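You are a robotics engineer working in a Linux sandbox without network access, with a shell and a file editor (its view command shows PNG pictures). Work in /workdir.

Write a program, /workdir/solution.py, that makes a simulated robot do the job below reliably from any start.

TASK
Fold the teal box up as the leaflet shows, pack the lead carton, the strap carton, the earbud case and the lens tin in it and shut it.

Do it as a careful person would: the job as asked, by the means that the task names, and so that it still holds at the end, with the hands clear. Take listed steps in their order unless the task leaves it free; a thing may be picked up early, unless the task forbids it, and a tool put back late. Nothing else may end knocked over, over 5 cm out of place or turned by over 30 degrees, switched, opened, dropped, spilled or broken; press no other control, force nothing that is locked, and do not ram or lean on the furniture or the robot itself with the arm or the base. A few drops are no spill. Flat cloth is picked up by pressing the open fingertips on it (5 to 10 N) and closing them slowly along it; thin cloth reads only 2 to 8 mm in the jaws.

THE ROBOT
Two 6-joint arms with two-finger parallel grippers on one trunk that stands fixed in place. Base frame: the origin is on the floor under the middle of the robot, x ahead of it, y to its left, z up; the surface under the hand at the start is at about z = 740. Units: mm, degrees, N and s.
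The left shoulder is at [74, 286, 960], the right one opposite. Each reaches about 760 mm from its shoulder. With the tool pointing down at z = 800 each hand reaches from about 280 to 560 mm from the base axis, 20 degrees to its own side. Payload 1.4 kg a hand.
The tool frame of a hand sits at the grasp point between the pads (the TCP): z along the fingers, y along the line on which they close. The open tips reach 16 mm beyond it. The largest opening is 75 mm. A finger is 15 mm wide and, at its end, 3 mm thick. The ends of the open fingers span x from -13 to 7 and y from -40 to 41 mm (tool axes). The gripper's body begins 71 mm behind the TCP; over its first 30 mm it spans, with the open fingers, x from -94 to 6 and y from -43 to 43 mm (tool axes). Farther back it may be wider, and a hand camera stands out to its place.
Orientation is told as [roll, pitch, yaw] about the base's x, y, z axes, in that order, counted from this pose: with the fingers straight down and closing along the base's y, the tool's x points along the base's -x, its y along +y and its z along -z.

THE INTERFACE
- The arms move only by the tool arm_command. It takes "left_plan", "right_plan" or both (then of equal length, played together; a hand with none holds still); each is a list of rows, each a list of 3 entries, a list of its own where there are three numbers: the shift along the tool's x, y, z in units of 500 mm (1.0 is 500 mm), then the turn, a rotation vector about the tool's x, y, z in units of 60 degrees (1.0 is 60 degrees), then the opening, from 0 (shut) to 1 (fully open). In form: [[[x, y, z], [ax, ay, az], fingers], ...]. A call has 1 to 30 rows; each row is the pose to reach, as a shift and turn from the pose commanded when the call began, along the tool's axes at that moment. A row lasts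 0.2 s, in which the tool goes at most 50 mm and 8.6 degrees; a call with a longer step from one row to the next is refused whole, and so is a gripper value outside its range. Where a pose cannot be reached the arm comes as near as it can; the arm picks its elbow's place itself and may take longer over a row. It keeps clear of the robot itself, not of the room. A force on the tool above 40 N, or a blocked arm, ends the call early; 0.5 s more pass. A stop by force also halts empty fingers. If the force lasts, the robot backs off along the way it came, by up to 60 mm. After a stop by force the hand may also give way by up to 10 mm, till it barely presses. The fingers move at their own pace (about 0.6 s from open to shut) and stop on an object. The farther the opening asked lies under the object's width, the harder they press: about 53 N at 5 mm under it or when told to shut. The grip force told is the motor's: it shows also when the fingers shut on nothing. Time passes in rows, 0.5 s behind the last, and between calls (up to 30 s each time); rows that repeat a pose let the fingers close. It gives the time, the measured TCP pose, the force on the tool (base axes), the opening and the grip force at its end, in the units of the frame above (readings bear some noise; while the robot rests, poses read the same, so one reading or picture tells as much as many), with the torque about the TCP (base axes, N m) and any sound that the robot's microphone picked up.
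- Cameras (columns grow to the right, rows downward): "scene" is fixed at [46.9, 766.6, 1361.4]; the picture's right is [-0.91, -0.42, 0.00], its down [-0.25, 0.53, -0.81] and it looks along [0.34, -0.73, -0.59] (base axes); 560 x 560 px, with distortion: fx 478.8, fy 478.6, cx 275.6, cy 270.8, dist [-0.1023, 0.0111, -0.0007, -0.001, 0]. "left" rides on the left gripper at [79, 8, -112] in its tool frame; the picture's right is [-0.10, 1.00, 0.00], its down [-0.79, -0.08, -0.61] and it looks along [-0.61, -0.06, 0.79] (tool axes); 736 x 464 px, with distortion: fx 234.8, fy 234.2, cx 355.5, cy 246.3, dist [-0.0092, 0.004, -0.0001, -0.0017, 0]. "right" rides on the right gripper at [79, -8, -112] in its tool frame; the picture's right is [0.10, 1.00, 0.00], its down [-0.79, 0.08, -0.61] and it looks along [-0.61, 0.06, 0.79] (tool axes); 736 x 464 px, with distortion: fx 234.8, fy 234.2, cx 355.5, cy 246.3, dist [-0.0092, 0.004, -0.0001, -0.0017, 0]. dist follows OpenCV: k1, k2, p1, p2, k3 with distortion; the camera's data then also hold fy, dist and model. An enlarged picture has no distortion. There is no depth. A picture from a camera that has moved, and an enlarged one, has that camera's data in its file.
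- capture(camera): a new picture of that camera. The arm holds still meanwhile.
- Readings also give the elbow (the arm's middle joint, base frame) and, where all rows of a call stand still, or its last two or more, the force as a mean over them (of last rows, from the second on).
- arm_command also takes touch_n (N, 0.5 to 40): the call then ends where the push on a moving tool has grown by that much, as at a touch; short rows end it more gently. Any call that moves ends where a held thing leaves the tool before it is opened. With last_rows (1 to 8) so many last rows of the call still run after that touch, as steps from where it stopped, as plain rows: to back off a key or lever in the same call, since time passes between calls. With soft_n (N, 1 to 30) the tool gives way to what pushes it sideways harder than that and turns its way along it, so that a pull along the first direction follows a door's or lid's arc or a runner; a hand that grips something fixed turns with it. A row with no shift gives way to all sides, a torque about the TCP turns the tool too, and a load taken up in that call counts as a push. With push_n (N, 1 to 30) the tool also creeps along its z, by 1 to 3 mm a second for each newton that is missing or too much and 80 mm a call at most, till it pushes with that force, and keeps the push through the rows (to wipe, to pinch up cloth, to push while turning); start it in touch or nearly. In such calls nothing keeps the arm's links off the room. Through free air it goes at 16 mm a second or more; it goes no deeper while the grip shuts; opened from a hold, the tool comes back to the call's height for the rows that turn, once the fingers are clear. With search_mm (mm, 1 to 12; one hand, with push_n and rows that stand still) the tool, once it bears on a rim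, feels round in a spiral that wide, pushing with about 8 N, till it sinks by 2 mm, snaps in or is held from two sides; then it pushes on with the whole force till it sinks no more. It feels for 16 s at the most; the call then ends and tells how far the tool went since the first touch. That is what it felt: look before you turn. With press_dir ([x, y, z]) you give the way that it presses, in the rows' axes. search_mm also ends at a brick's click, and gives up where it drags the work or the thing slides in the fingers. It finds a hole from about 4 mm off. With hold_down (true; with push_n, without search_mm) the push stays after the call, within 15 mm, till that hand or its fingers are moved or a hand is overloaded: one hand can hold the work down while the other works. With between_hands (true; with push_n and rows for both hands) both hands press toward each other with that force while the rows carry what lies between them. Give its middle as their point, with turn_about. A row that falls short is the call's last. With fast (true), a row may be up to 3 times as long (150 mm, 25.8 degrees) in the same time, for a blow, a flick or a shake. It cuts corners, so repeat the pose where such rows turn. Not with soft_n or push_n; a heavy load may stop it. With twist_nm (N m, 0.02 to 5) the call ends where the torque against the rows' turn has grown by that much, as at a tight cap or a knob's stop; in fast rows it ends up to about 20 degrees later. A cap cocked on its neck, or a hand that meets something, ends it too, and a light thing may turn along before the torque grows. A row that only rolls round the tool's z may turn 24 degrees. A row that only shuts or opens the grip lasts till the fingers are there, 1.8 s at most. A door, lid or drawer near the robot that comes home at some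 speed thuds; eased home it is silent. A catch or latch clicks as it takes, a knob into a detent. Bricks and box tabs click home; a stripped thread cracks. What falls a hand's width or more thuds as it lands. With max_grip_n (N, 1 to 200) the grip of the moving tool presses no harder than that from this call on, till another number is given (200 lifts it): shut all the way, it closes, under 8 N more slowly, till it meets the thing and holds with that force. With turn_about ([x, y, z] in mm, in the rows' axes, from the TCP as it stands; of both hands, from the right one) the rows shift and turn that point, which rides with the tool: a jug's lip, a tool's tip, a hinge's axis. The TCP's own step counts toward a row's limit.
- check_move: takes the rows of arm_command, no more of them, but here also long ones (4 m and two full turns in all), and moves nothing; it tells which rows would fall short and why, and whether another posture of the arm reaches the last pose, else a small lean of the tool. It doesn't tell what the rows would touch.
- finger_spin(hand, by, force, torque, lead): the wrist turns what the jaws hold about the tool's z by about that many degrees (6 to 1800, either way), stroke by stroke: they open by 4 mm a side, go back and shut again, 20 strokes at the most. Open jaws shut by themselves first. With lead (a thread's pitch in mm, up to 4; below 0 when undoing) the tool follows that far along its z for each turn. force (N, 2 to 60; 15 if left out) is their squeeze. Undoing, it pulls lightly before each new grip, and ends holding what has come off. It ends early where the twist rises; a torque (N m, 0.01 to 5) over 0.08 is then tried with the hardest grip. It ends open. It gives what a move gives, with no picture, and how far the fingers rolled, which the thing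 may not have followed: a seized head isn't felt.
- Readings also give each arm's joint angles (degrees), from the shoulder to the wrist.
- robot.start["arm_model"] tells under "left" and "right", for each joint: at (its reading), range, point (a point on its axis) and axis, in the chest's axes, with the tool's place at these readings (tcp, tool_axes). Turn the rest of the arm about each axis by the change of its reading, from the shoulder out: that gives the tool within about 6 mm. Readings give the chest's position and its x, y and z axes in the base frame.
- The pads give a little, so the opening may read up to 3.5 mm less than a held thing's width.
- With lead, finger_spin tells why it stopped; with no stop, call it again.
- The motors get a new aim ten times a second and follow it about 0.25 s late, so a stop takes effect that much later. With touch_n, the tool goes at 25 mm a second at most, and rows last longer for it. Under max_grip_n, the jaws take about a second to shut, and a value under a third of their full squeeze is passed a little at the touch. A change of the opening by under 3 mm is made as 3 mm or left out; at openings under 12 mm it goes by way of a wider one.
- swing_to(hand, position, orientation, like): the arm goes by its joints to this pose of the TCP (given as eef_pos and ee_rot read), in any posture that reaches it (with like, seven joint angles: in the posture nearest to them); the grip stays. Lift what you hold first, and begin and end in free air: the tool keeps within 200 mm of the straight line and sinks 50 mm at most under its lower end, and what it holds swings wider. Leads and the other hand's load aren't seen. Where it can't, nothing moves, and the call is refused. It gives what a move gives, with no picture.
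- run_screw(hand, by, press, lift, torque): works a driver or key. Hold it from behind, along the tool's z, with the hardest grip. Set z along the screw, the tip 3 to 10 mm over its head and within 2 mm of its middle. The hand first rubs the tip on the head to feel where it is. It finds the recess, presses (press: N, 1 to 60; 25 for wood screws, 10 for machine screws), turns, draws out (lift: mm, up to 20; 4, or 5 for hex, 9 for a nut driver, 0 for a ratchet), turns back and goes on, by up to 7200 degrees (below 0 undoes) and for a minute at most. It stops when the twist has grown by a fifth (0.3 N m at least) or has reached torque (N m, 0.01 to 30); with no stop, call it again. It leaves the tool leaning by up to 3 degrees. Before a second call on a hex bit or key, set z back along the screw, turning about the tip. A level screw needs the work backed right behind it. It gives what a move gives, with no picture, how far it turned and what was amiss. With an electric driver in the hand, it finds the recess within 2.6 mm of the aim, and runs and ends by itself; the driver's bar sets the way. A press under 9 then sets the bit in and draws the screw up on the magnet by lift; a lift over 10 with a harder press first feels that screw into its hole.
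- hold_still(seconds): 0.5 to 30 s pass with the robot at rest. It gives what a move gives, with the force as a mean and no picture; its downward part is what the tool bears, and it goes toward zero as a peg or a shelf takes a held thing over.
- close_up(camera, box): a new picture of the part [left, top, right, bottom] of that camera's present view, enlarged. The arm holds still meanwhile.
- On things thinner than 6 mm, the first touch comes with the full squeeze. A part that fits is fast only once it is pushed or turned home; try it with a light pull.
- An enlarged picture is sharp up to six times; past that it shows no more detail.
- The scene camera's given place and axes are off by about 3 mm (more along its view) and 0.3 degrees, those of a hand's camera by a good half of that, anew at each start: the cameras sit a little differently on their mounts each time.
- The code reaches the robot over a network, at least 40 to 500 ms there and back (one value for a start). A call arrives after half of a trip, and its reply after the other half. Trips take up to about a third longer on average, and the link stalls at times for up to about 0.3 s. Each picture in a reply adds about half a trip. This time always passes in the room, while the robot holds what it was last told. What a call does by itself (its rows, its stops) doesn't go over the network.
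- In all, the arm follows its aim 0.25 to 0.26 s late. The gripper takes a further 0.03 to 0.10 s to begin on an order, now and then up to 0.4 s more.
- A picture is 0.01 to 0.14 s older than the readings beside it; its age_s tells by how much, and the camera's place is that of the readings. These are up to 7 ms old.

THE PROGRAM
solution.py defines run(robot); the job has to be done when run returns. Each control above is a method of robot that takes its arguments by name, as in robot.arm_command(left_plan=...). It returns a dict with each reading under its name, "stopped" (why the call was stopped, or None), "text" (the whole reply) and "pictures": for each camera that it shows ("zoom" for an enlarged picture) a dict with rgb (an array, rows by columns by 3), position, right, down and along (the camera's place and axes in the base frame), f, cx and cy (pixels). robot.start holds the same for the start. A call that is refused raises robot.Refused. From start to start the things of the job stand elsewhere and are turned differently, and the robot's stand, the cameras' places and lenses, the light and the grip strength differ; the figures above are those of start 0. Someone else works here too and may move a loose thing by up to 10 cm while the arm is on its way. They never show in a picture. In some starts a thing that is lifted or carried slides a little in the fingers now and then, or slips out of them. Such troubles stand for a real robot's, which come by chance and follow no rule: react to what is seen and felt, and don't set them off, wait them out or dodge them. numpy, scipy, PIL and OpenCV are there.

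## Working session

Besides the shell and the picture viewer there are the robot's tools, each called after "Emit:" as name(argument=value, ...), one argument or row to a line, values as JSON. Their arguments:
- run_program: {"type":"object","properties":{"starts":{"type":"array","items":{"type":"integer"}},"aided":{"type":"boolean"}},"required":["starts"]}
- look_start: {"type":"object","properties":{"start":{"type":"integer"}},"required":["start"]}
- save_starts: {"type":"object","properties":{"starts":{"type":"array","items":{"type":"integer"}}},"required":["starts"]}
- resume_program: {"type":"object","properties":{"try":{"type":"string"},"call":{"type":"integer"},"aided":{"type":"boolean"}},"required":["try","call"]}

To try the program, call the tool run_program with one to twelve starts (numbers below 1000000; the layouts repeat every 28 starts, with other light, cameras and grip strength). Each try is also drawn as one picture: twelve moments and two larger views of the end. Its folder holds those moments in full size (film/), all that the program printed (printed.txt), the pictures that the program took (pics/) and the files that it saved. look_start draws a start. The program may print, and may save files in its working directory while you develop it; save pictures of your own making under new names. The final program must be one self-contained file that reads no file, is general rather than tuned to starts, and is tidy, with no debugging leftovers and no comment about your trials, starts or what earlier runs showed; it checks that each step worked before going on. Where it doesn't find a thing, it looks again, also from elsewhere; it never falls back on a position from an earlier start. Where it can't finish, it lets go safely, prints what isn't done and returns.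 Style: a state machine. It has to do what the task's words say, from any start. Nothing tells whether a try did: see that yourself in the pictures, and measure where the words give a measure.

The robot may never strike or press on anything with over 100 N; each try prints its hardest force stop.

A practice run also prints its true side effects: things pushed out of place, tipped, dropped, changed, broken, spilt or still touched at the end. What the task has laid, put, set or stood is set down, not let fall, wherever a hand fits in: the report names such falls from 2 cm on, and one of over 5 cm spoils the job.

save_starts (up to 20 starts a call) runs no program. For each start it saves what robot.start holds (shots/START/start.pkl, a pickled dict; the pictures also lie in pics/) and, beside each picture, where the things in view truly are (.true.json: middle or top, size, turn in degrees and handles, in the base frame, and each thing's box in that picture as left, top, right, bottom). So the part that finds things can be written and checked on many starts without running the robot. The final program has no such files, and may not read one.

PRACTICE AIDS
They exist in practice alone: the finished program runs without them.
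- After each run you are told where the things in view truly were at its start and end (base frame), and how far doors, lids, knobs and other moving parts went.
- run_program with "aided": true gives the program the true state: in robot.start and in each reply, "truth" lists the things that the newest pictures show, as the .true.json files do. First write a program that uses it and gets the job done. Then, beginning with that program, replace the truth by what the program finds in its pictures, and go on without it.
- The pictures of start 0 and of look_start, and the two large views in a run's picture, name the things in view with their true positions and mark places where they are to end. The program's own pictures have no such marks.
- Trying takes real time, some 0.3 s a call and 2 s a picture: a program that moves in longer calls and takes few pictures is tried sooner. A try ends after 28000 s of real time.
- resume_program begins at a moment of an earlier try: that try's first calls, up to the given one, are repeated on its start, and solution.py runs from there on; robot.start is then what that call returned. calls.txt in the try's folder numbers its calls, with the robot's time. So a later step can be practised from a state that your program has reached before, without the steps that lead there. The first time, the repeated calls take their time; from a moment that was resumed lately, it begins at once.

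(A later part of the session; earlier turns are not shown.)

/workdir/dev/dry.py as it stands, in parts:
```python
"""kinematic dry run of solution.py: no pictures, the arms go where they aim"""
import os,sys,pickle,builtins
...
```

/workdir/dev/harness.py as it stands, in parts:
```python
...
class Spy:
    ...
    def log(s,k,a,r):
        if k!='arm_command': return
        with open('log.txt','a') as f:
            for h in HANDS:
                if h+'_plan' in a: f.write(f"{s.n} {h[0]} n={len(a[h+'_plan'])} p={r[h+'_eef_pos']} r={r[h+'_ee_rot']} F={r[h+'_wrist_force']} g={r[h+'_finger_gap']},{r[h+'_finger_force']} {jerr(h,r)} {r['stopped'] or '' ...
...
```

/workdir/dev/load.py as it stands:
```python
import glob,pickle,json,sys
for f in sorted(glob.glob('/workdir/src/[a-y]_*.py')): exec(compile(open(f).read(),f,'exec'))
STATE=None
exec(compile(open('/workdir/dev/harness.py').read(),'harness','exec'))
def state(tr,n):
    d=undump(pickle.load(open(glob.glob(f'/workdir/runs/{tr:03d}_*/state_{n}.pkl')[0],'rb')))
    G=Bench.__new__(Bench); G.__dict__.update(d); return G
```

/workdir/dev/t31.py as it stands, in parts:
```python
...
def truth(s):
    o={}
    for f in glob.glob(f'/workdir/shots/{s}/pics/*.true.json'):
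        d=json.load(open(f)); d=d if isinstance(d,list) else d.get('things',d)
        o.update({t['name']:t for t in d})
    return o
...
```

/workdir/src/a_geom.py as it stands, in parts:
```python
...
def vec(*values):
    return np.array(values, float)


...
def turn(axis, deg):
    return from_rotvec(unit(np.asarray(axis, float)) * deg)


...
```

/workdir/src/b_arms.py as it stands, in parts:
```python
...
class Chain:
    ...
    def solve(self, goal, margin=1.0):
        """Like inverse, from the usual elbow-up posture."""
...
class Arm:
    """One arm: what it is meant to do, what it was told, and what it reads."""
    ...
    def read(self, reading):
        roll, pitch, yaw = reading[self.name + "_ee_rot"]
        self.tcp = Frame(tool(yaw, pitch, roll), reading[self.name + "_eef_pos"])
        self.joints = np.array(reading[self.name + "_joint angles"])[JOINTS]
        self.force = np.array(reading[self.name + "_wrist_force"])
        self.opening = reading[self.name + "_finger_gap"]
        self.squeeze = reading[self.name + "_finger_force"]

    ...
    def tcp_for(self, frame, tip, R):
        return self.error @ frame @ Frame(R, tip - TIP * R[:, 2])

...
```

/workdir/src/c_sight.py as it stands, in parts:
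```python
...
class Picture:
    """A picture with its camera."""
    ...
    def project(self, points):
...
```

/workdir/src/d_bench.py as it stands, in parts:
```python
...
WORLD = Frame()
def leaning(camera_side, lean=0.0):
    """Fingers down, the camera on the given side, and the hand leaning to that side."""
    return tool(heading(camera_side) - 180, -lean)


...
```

View /workdir/tmp/a.png

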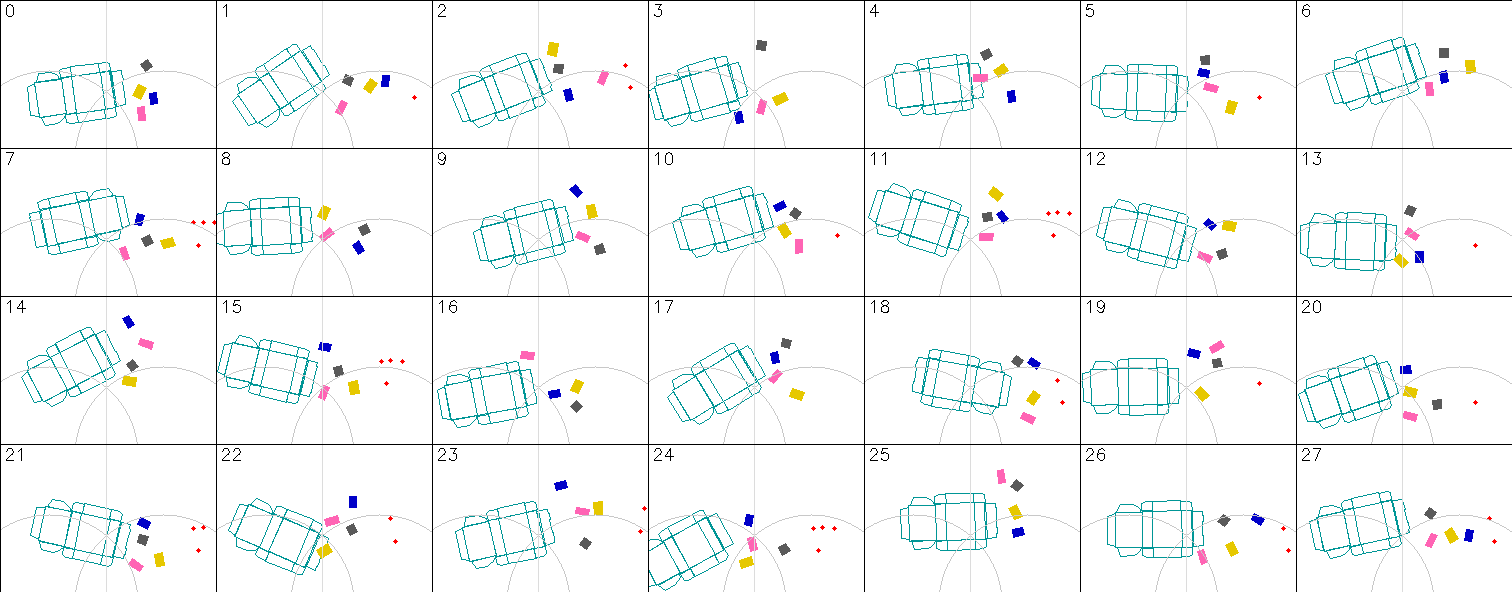

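```bash
cd /workdir && cat > dev/t32.py <<'EOF'
exec(open('/workdir/dev/load.py').read())
st=pickle.load(open('/workdir/shots/14/start.pkl','rb')); R=Arm('right',st); c=R.chain
print(c.points.round(), c.low, c.high)
def rmax(Rm,w,low,spare):
    c.low[2]=low; best=None
    for r in range(420,800,5):
        goal=R.tcp_for(WORLD,vec(60+r,-300,740+w),Rm)
        q,m=c.solve(goal,spare)
        if m<1.5: best=(r,q.round().astype(int).tolist())
    return best
for low in (56,40,30,15,3):
    print('elbow',low)
    for lean in (0,20,30,40,45):
        print('  grasp lean',lean,rmax(leaning(-U,lean),6,low,1.))
    for e in (45,30,20,12):
        print('  rake e',e,rmax(turn(V,e-90)@leaning(V),22,low,1.))
EOF
python3 dev/t32.py
```

```text
[[  60. -300.  919.]
 [  78. -291.  960.]
 [ 119. -269. 1220.]
 [ 339. -154. 1262.]
 [ 375. -135. 1189.]
 [ 340. -153. 1153.]] [-148.  -88.   30.  -88.    2. -118.] [173. 118. 175.  88. 178. 118.]
elbow 56
  grasp lean 0 (450, [0, 63, 59, 58, 90, 0])
  grasp lean 20 (540, [0, 63, 60, 38, 90, 0])
  grasp lean 30 (585, [0, 64, 59, 26, 90, 0])
  grasp lean 40 (630, [0, 67, 57, 15, 90, 0])
  grasp lean 45 (650, [0, 69, 57, 9, 90, 0])
  rake e 45 (675, [-5, 70, 59, 6, 87, 87])
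  rake e 30 (715, [-5, 77, 57, -14, 86, 88])
  rake e 20 (725, [-5, 82, 58, -30, 86, 88])
  rake e 12 (725, [-5, 86, 58, -42, 86, 89])
elbow 40
  grasp lean 0 (475, [0, 71, 42, 67, 90, 0])
  grasp lean 20 (565, [0, 71, 42, 46, 90, 0])
  grasp lean 30 (610, [0, 73, 42, 35, 90, 0])
  grasp lean 40 (650, [0, 74, 43, 22, 90, 0])
  grasp lean 45 (670, [0, 76, 43, 16, 90, 0])
  rake e 45 (700, [-4, 78, 42, 15, 87, 87])
  rake e 30 (735, [-4, 84, 43, -7, 86, 88])
  rake e 20 (745, [-4, 88, 44, -22, 86, 88])
  rake e 12 (745, [-4, 92, 45, -34, 86, 89])
elbow 30
  grasp lean 0 (480, [0, 74, 37, 69, 90, 0])
  grasp lean 20 (575, [0, 77, 31, 52, 90, 0])
  grasp lean 30 (615, [0, 75, 37, 38, 90, 0])
  grasp lean 40 (660, [0, 79, 33, 28, 90, 0])
  grasp lean 45 (680, [0, 81, 32, 22, 90, 0])
  rake e 45 (705, [-4, 81, 37, 18, 87, 87])
  rake e 30 (745, [-4, 89, 32, -1, 86, 88])
  rake e 20 (755, [-4, 93, 34, -17, 86, 89])
  rake e 12 (755, [-4, 96, 35, -29, 86, 89])
elbow 15
  grasp lean 0 (490, [0, 83, 19, 78, 90, 0])
  grasp lean 20 (580, [0, 82, 21, 57, 90, 0])
  grasp lean 30 (625, [0, 84, 19, 47, 90, 0])
  grasp lean 40 (665, [0, 84, 24, 32, 90, 0])
  grasp lean 45 (685, [0, 86, 22, 27, 90, 0])
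  rake e 45 (715, [-4, 89, 19, 27, 87, 87])
  rake e 30 (750, [-4, 93, 23, 4, 86, 88])
  rake e 20 (760, [-4, 96, 27, -13, 86, 89])
  rake e 12 (760, [-4, 99, 29, -26, 86, 89])
elbow 3
  grasp lean 0 (490, [0, 83, 19, 78, 90, 0])
  grasp lean 20 (580, [0, 82, 21, 57, 90, 0])
  grasp lean 30 (625, [0, 84, 19, 47, 90, 0])
  grasp lean 40 (665, [0, 84, 24, 32, 90, 0])
  grasp lean 45 (685, [0, 86, 22, 27, 90, 0])
  rake e 45 (715, [-4, 89, 19, 27, 87, 87])
  rake e 30 (750, [-4, 93, 23, 4, 86, 88])
  rake e 20 (760, [-4, 96, 27, -13, 86, 89])
  rake e 12 (765, [-4, 106, 14, -18, 86, 89])
```

```bash
cd /workdir && cat > dev/t33.py <<'EOF'
exec(open('/workdir/dev/load.py').read())
d=json.load(open('start0/pics/000_right.json')); print({k:v for k,v in d.items() if k!='text'}.keys())
st=pickle.load(open('/workdir/shots/0/start.pkl','rb')); R=Arm('right',st); P=Picture(st['pictures']['right'])
K=5
ys,zs=np.meshgrid(np.arange(-75,75,1/K),np.arange(25,-70,-1/K))
out=[]
for x in (6,):
    px=P.project(R.tcp(np.stack([ys*0+x,ys,zs],-1))).astype(np.float32)
    im=cv2.remap(((P.rgb[...,::-1]/255.)**.6*255).astype(np.uint8),px[...,0],px[...,1],cv2.INTER_CUBIC)
    for y in range(-70,75,10): cv2.line(im,((y+75)*K,0),((y+75)*K,999),(0,255,0)); cv2.putText(im,str(y),((y+75)*K,12),0,.4,(0,0,255))
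    for z in range(16,-70,-10): cv2.line(im,(0,(25-z)*K),(999,(25-z)*K),(0,255,0)); cv2.putText(im,str(16-z),(0,(25-z)*K),0,.4,(0,0,255))
    out.append(im)
# top-down of the right part of the table
tiles=[]
for s in range(28):
    st=pickle.load(open(f'/workdir/shots/{s}/start.pkl','rb')); P=Picture(st['pictures']['scene'])
    y,x=np.meshgrid(np.arange(-100,-640,-3.),np.arange(700,160,-3.))
    px=P.project(np.stack([x,y,x*0+742],-1)).astype(np.float32); im=cv2.remap(P.rgb[...,::-1].copy(),px[...,0],px[...,1],cv2.INTER_CUBIC)
    P2=Picture(st['pictures']['right']); px=P2.project(np.stack([x,y,x*0+742],-1)).astype(np.float32); im2=cv2.remap(P2.rgb[...,::-1].copy(),px[...,0],px[...,1],cv2.INTER_CUBIC)
    good=(im2.mean(-1)>60)[...,None]; im=np.where(good,im2,im)
    for v in (-300,-400): cv2.line(im,((-100-v)//3,0),((-100-v)//3,999),(0,255,0))
    cv2.line(im,(0,(700-500)//3),(999,(700-500)//3),(0,255,0)); cv2.putText(im,str(s),(4,16),0,.55,(0,255,255),2); tiles.append(im)
cv2.imwrite('tmp/a.png',out[0]); cv2.imwrite('tmp/b.png',np.vstack([np.hstack(tiles[k:k+7]) for k in range(0,28,7)]))
EOF
python3 dev/t33.py
```

```text
dict_keys(['position', 'right', 'down', 'along', 'f', 'cx', 'cy', 'fy', 'dist', 'model', 'age_s'])
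```

View /workdir/tmp/a.png

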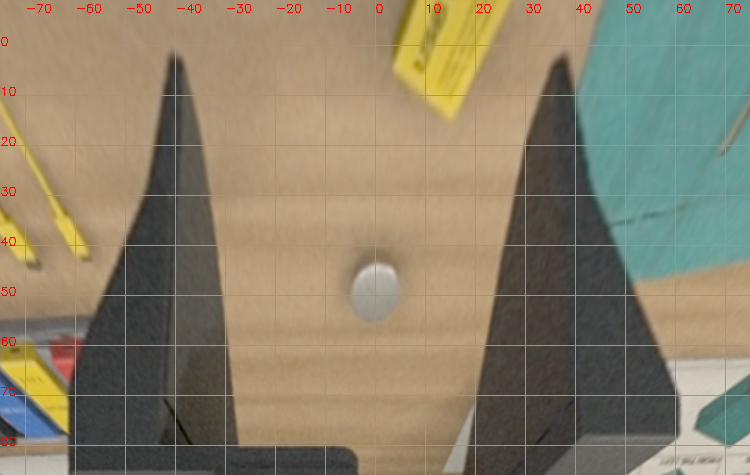

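View /workdir/tmp/b.png

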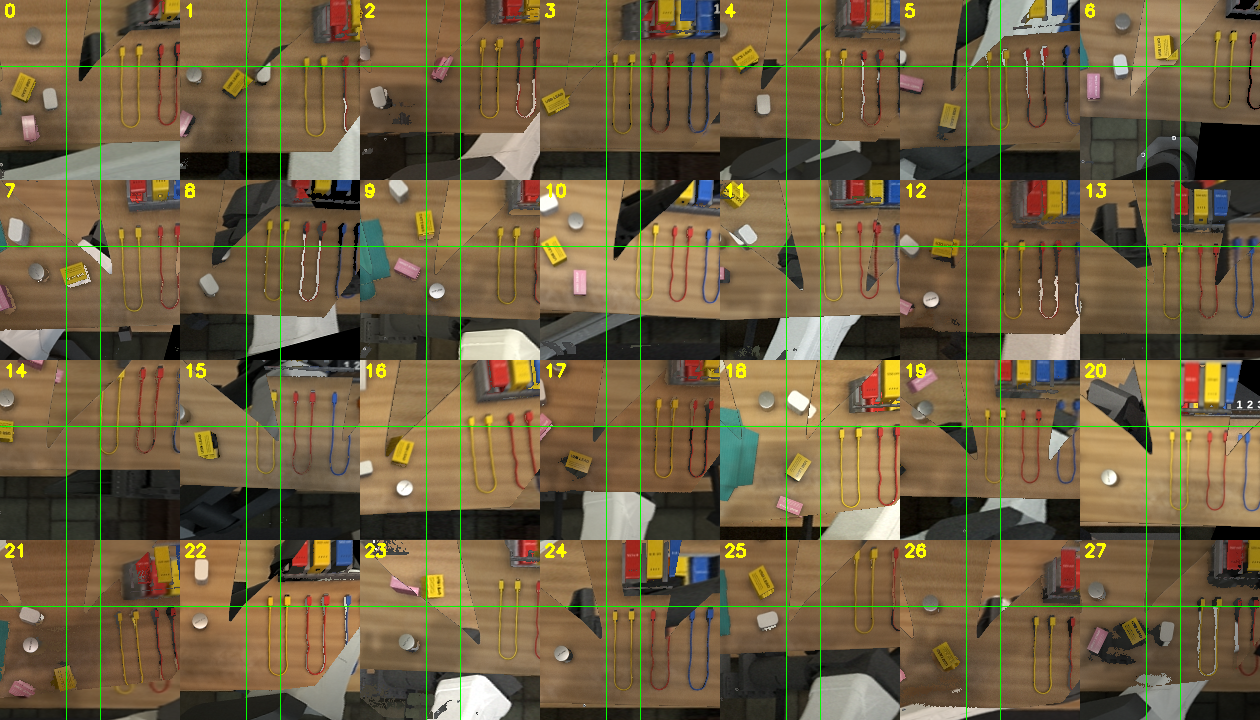

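```bash
cd /workdir && cat > dev/t34.py <<'EOF'
__name__='x'; exec(open('/workdir/dev/t31.py').read())
N=('lead carton','strap carton','earbud case','lens tin'); rows={n:[] for n in N}; crops={n:[] for n in N}
for s in range(28):
    st=pickle.load(open(f'/workdir/shots/{s}/start.pkl','rb')); T=truth(s)
    for cam in ('scene','right','left'):
        P=Picture(st['pictures'][cam]); rgb=P.rgb.astype(np.float32)+2
        a=np.log(rgb[...,0]/rgb[...,1]); b=np.log(rgb[...,2]/rgb[...,1]); l=np.log(rgb[...,1])
        wood=(a>.15)&(a<.55)&(b<-.2)&(b>-.7)&(rgb[...,1]>45); w=np.array([np.median(c[wood]) for c in (a,b,l)])
        if cam=='scene': print(s,(w*100).round(),end=' ')
        d=json.load(open(f'/workdir/shots/{s}/pics/000_{cam}.true.json')); d=d if isinstance(d,list) else d.get('things',d)
        for t in d:
            if t['name'] in N:
                x0,y0,x1,y1=map(int,t['box']); cx,cy=(x0+x1)//2,(y0+y1)//2; r=max(x1-x0,y1-y0)*2//3+4
                if cx-r>=0 and cy-r>=0 and cx+r<P.width and cy+r<P.height:
                    crops[t['name']].append(cv2.resize(P.rgb[cy-r:cy+r,cx-r:cx+r,::-1],(60,60),interpolation=cv2.INTER_CUBIC))
                    rows[t['name']].append([np.median(c[cy-4:cy+5,cx-4:cx+5]) for c in (a,b,l)]-w)
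print()
for n in N: print(n,len(rows[n]),(np.percentile(rows[n],(3,15,50,85,97),axis=0).T*100).round().tolist())
im=[np.hstack((crops[n]+[crops[n][0]*0]*50)[k:k+25]) for n in N for k in (0,25)]
cv2.imwrite('tmp/a.png',np.vstack(im))
EOF
python3 dev/t34.py; python3 -c "
import cv2;print(cv2.imread('/workdir/runs/090_start26/pics/542_zoom.png').shape)"
```

```text
0 [ 21. -40. 477.] (560, 560, 3)Traceback (most recent call last):
  File "/workdir/dev/t34.py", line 13, in <module>
    x0,y0,x1,y1=map(int,t['box']); cx,cy=(x0+x1)//2,(y0+y1)//2; r=max(x1-x0,y1-y0)*2//3+4
                        ~^^^^^^^
KeyError: 'box'
```

View /workdir/tmp/a.png

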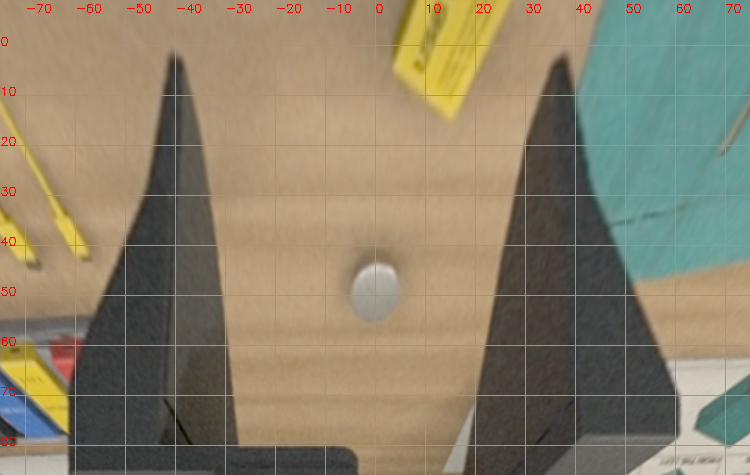

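```bash
cd /workdir; ls; ls src dev; wc -l src/*.py; cat src/a_geom.py src/b_arms.py
```

```text
dev
pics
runs
shots
solution.py
src
start0
tmp
dev:
dry.py
e1.py
e10.py
e11.py
e12.py
e13.py
e14.py
e15.py
e16.py
e17.py
e18.py
e19.py
e2.py
e20.py
e21.py
e22.py
e23.py
e24.py
e25.py
e26.py
e27.py
e28.py
e29.py
e3.py
e30.py
e31.py
e32.py
e33.py
e34.py
e35.py
e36.py
e37.py
e38.py
e39.py
e4.py
e40.py
e41.py
e42.py
e43.py
e44.py
e45.py
e46.py
e47.py
e48.py
e5.py
e6.py
e7.py
e8.py
e9.py
fit0.py
harness.py
lib0.py
lib1.py
lid0.py
load.py
mk.py
model0.py
p1.py
p2.py
p3.py
p4.py
rect.py
sheet.py
sum.py
t1.py
t10.py
t11.py
t12.py
t13.py
t14.py
t15.py
t16.py
t17.py
t18.py
t19.py
t2.py
t20.py
t21.py
t22.py
t23.py
t24.py
t25.py
t3.py
t30.py
t31.py
t32.py
t33.py
t34.py
t4.py
t5.py
t6.py
t7.py
t8.py
t9.py
top.py
tops.py

src:
a_geom.py
b_arms.py
c_sight.py
d_bench.py
e_folds.py
   99 src/a_geom.py
  248 src/b_arms.py
  264 src/c_sight.py
  155 src/d_bench.py
  214 src/e_folds.py
  980 total
from collections import namedtuple
from itertools import product

import cv2
import numpy as np
from scipy.ndimage import map_coordinates
from scipy.spatial.transform import Rotation

TABLE_Z = 740.0
U, V, W = np.eye(3)
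ZERO = np.zeros(3)
TOOL_DOWN = np.diag([-1.0, 1.0, -1.0])
HANDS = ("left", "right")


class Trouble(Exception):
    """A step cannot be done or did not work."""


# ---------------------------------------------------------------- geometry

def vec(*values):
    return np.array(values, float)


def unit(a):
    return a / np.linalg.norm(a)


def sin(deg):
    return np.sin(np.radians(deg))


def cos(deg):
    return np.cos(np.radians(deg))


def wrap(deg, period=360.0):
    return (deg + period / 2) % period - period / 2


def from_rotvec(deg):
    return cv2.Rodrigues(np.radians(np.asarray(deg, float)))[0]


def to_rotvec(R):
    return np.degrees(Rotation.from_matrix(R).as_rotvec())


def turn(axis, deg):
    return from_rotvec(unit(np.asarray(axis, float)) * deg)


def heading(direction):
    return np.degrees(np.arctan2(direction[1], direction[0]))


def tool(yaw, pitch=0.0, roll=0.0):
    """Tool axes for the angles in which the robot reads its orientation."""
    return turn(W, yaw) @ turn(V, pitch) @ turn(U, roll) @ TOOL_DOWN


class Frame:
    """A rigid placement: local coordinates to outer ones."""

    def __init__(self, R=np.eye(3), t=ZERO):
        self.R, self.t = np.array(R, float), np.array(t, float)

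    def __call__(self, points):
        return np.asarray(points, float) @ self.R.T + self.t

    def __matmul__(self, other):
        return Frame(self.R @ other.R, self(other.t))

    def inverse(self):
        return Frame(self.R.T, -self.R.T @ self.t)

    @staticmethod
    def about(point, R):
        return Frame(R, point - R @ point)

    @staticmethod
    def on_table(x, y, yaw):
        return Frame(turn(W, yaw), (x, y, TABLE_Z))

    @property
    def yaw(self):
        return heading(self.R[:, 0])


def apart(a, b):
    """Distance and angle between two frames."""
    return np.linalg.norm(b.t - a.t), np.linalg.norm(to_rotvec(b.R @ a.R.T))


def between(a, b, share):
    return Frame(from_rotvec(share * to_rotvec(b.R @ a.R.T)) @ a.R, a.t + share * (b.t - a.t))


# -------------------------------------------------------------------- arms

JOINTS = [0, 1, 3, 4, 5, 6]                       # the readings that belong to moving joints
JOINT_PLAY = vec(0.27, 1.05, 0.8, 0.78, 0.78, 0.75)  # degrees by which friction holds a joint back
JOINT_SAG = vec(0.0, 0.1, 0.17, 0.05, 0.1, 0.0)
JOINT_STIFFNESS = vec(80, 80, 80, 11, 11, 11)     # N m / rad
STRAIGHT_ELBOW = 30.0
SPARE = vec(5, 5, 26, 6, 6, 6)                    # joint travel that a plan leaves unused
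MOST_BEND = vec(105, 23)                          # mm and degrees by which a command may lead the tool
HULL = vec((0, 0, 0), (79, 0, -112), (-60, 0, -90), (0, 0, -185))   # TCP, camera, gripper, wrist
STAND = vec(205, 180, 230, 200)                   # how near in x these may come to the robot's stand
TIP = 16.0                                        # fingertips beyond the TCP
OPEN = 75.0

# A way point: the middle between the fingertips, the tool axes, the opening, the force that the
# hand is to exert and its point of attack seen from that middle. None keeps the last value.
At = namedtuple("At", "tip R gap push lever", defaults=(None, None, None, None, ZERO))


class Chain:
    """Kinematics of one arm, from the model that the robot tells."""

    def __init__(self, model, chest):
        self.zero = np.array(model["at"])[JOINTS]
        self.low, self.high = np.array(model["range"], float)[JOINTS].T
        self.low[2] = STRAIGHT_ELBOW
        self.points = chest(np.array(model["point"])[JOINTS])
        self.axes = np.array([unit(chest.R @ a) for a in np.array(model["axis"])[JOINTS]])
        axes = Rotation.from_matrix(np.array(model["tool_axes"]).T).as_matrix()
        self.tcp = chest @ Frame(axes, model["tcp"])

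    def forward(self, q):
        """The TCP's frame, and each joint's point and axis."""
        R, t, points, axes = np.eye(3), ZERO, [], []
        for point, axis, angle in zip(self.points, self.axes, q - self.zero):
            points.append(R @ point + t)
            axes.append(R @ axis)
            Q = from_rotvec(axis * angle)
            R, t = R @ Q, t + R @ (point - Q @ point)
        return Frame(R, t) @ self.tcp, np.array(points), np.array(axes)

    def inverse(self, goal, q, margin=1.0):
        """Joint angles near q for a TCP frame, and how far they miss it."""
        for _ in range(30):
            tcp, points, axes = self.forward(q)
            miss = np.r_[goal.t - tcp.t, np.radians(to_rotvec(goal.R @ tcp.R.T)) * 200]
            if np.linalg.norm(miss) < 0.1:
                break
            J = np.vstack([np.cross(axes, tcp.t - points).T, axes.T * 200])
            step = np.degrees(np.linalg.solve(J.T @ J + 25 * np.eye(6), J.T @ miss))
            q = np.clip(q + step * min(1, 20 / np.abs(step).max()), self.low + margin, self.high - np.minimum(margin, 6))
        return q, np.linalg.norm(miss)

    def solve(self, goal, margin=1.0):
        """Like inverse, from the usual elbow-up posture."""
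        shoulder = self.points[0]
        bearing = heading(goal.t - shoulder)
        roll = wrap(heading(goal.R[:, 1]) - 90 - bearing)
        mirror = np.sign(shoulder[1])
        return self.inverse(goal, vec(-mirror * bearing, 40, 95, 35, 90, np.clip(mirror * roll, -110, 110)), margin)


class Arm:
    """One arm: what it is meant to do, what it was told, and what it reads."""

    def __init__(self, name, reading):
        self.name = name
        chest = Frame(np.array(reading["chest axes"]).T, reading["chest position"])
        self.chain = Chain(reading["arm_model"][name], chest)
        self.error = Frame()        # base frame to this arm's own idea of it
        self.gap = OPEN
        self.read(reading)
        self.start_over()

    def read(self, reading):
        roll, pitch, yaw = reading[self.name + "_ee_rot"]
        self.tcp = Frame(tool(yaw, pitch, roll), reading[self.name + "_eef_pos"])
        self.joints = np.array(reading[self.name + "_joint angles"])[JOINTS]
        self.force = np.array(reading[self.name + "_wrist_force"])
        self.opening = reading[self.name + "_finger_gap"]
        self.squeeze = reading[self.name + "_finger_force"]

    def start_over(self):
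        self.told, self.aim = self.tcp, self.joints
        self.sense, self.trim, self.load = np.zeros(6), np.zeros(6), np.zeros(6)

    def tip_in(self, frame, tcp=None):
        """The frame of the fingertips' middle, as measured, in the given frame."""
        return (self.error @ frame).inverse() @ (tcp or self.tcp) @ Frame(t=W * TIP)

    def aim_in(self, frame):
        return self.tip_in(frame, self.chain.forward(self.aim)[0])

    def tcp_for(self, frame, tip, R):
        return self.error @ frame @ Frame(R, tip - TIP * R[:, 2])

    def row(self, q, load, gap):
        """The pose to tell so that the soft, sticky joints come to q and exert the load."""
        self.sense = np.clip(self.sense + (q - self.aim) / 0.12, -1, 1)
        self.aim, self.load, self.gap = q, load, gap
        tcp, points, axes = self.chain.forward(q)
        torque = np.cross(axes, (tcp(W * TIP) - points) / 1000) @ load[:3] + axes @ load[3:]
        bend = np.degrees(torque / JOINT_STIFFNESS)
        bend /= max(1.0, *(apart(tcp, self.chain.forward(q + bend)[0]) / MOST_BEND))
        told = q + JOINT_PLAY * self.sense - JOINT_SAG + self.trim + bend
        return self.chain.forward(np.clip(told, self.chain.low + 0.5, self.chain.high - 0.5))[0], gap

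    def stations(self, frame, way):
        """Fingertip frame, load and opening: now and at each way point."""
        result = [(self.aim_in(frame), self.load, self.gap)]
        for at in way:
            now, load, gap = result[-1]
            if at.push is not None:
                load = np.r_[frame.R @ at.push, frame.R @ np.cross(at.lever, at.push) / 1000]
            result.append((Frame(now.R if at.R is None else at.R, now.t if at.tip is None else at.tip),
                           load, gap if at.gap is None else at.gap))
        return result

    def along(self, frame, stations, counts):
        """Joint angles, loads and openings for straight lines between the stations."""
        q, steps = self.aim, []
        for (now, load, gap), (goal, new_load, new_gap), count in zip(stations, stations[1:], counts):
            for s in np.arange(1, count + 1) / count:
                tip = between(now, goal, s)
                q, miss = self.chain.inverse(self.tcp_for(frame, tip.t, tip.R), q)
                if miss > 6:
                    raise Trouble(f"the {self.name} hand cannot reach {frame(tip.t).round()}")
                steps.append((q, load + s * (new_load - load), gap + s * (new_gap - gap) if new_gap else 0.0))
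        return steps

    def reaches(self, frame, way):
        """Whether all way points are in reach, clear of the stand and with some joint travel to spare."""
        goals = [self.tcp_for(frame, at.tip, at.R) for at in way]
        return all(self.clear(goal) for goal in goals) and all(self.chain.solve(goal, SPARE)[1] < 1 for goal in goals)

    @staticmethod
    def clear(tcp):
        x, _, z = tcp(HULL).T
        return (x + 0.4 * np.maximum(812 - z, 0) > STAND).all()

    def across(self, frame, at):
        """The same for a swing by the joints, through free air."""
        goal = self.tcp_for(frame, at.tip, at.R)
        q, miss = self.chain.solve(goal)
        if miss > 6:
            raise Trouble(f"the {self.name} hand cannot reach {goal.t.round()}")
        count = int(np.ceil(max(np.abs(q - self.aim) / vec(4, 4, 4, 6, 6, 7)) + 1e-6))
        gap = self.gap if at.gap is None else at.gap
        return [(self.aim + s * (q - self.aim), np.zeros(6), gap) for s in np.arange(1, count + 1) / count]


class Arms:
    """Sends the motions of both arms and takes their pictures."""

    def __init__(self, robot):
        self.robot = robot
        self.left, self.right = (Arm(name, robot.start) for name in HANDS)

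    def call(self, control, **arguments):
        reply = getattr(self.robot, control)(**arguments)
        if "left_eef_pos" in reply:
            self.left.read(reply)
            self.right.read(reply)
        return reply

    def move(self, frame, ways, speed=20.0, spin=6.0, **options):
        """Lead the arms of the dict through their way points, in step; speeds are per row."""
        stations = {arm: arm.stations(frame, way) for arm, way in ways.items()}
        counts = np.ones(max(map(len, ways.values())), int)
        for own in stations.values():
            for k, ((now, load, _), (goal, new_load, _)) in enumerate(zip(own, own[1:])):
                shift, swing = apart(now, goal)
                rows = max(shift / speed, swing / spin, np.linalg.norm((new_load - load)[:3]) / 5)
                counts[k] = max(counts[k], np.ceil(rows - 1e-3))
        self.play({arm: arm.along(frame, own, counts) for arm, own in stations.items()}, **options)

    def swing(self, frame, goals):
        self.play({arm: arm.across(frame, at) for arm, at in goals.items()})

    def settle(self, arm):
        """Take out what the joints' friction has left of a move."""
        miss = arm.aim - arm.joints
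        off = np.abs(miss) > vec(0.12, 0.12, 0.15, 0.35, 0.35, 0.6)
        if off.any():
            onward = off & (miss * arm.sense > 0.9 * np.abs(miss))
            arm.trim = np.where(onward, miss, 0.0)
            arm.sense = np.where(off, np.sign(miss), arm.sense)
            self.play({arm: [(arm.aim, arm.load, arm.gap)] * 2})
            arm.trim = np.zeros(6)

    def insist(self, arm, most):
        """Push on, by so many newtons at most, till the fingertips are where they are meant to be."""
        aim, points, axes = arm.chain.forward(arm.aim)
        levers = np.cross(axes, aim(W * TIP) - points)
        give = levers.T @ (levers / JOINT_STIFFNESS[:, None]) / 1000
        more = np.linalg.solve(give, aim(W * TIP) - arm.tcp(W * TIP))
        more /= max(1.0, np.linalg.norm(more) / most)
        self.play({arm: [(arm.aim, arm.load + np.r_[more, ZERO], arm.gap)] * 2})

    def play(self, steps, **options):
        rows = self.short_rows({arm: [arm.row(*step) for step in own] for arm, own in self.eased(steps).items()})
        for first in range(0, len(rows), 30):
            part, plans = rows[first:first + 30], {}
            for arm in steps:
                back = arm.told.inverse()
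                plans[arm.name + "_plan"] = [[(back(pose.t) / 500).tolist(), (to_rotvec(back.R @ pose.R) / 60).tolist(),
                                              float(np.clip(gap / OPEN, 0, 1))]
                                             for pose, gap in (row[arm] for row in part)]
                arm.told = part[-1][arm][0]
            reply = self.call("arm_command", **plans, **options)
            if reply["stopped"] or "out of reach" in reply["text"]:
                for arm in steps:
                    arm.start_over()
                why = [line for line in reply["text"].splitlines() if "out of reach" in line]
                raise Trouble(f"a move ended early: {reply['stopped'] or why[0]}")

    @staticmethod
    def eased(steps):
        """The steps, divided where a stretched arm would move its joints fast under a load."""
        last, result = {arm: (arm.aim, arm.load) for arm in steps}, {arm: [] for arm in steps}
        for k in range(max(map(len, steps.values()))):
            goal = {arm: own[min(k, len(own) - 1)] for arm, own in steps.items()}
            count = 1 + int(max(np.abs(q - last[arm][0])[1:3].max() / np.interp(q[2], (60, 100), (1.0, 3.5))
                                * (np.linalg.norm(load[:3]) > 8) for arm, (q, load, _) in goal.items()))
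            for arm, (q, load, gap) in goal.items():
                result[arm] += [(q + s * (last[arm][0] - q), load + s * (last[arm][1] - load), gap)
                                for s in np.arange(count)[::-1] / count]
                last[arm] = q, load
        return result

    @staticmethod
    def short_rows(poses):
        """Rows for all arms together, none longer than the robot takes them."""
        last, rows = {arm: arm.told for arm in poses}, []
        for k in range(max(map(len, poses.values()))):
            goal = {arm: own[min(k, len(own) - 1)] for arm, own in poses.items()}
            count = int(np.max([vec(*apart(last[arm], goal[arm][0])) / (48, 8.4) for arm in poses])) + 1
            rows += [{arm: (between(last[arm], pose, s), gap) for arm, (pose, gap) in goal.items()}
                     for s in np.arange(1, count + 1) / count]
            last = {arm: pose for arm, (pose, _) in goal.items()}
        return rows

    def picture(self, camera, box=None):
        if box is None:
            return Picture(self.call("capture", camera=camera)["pictures"][camera])
        return Picture(self.call("close_up", camera=camera, box=[float(b) for b in box])["pictures"]["zoom"])
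```

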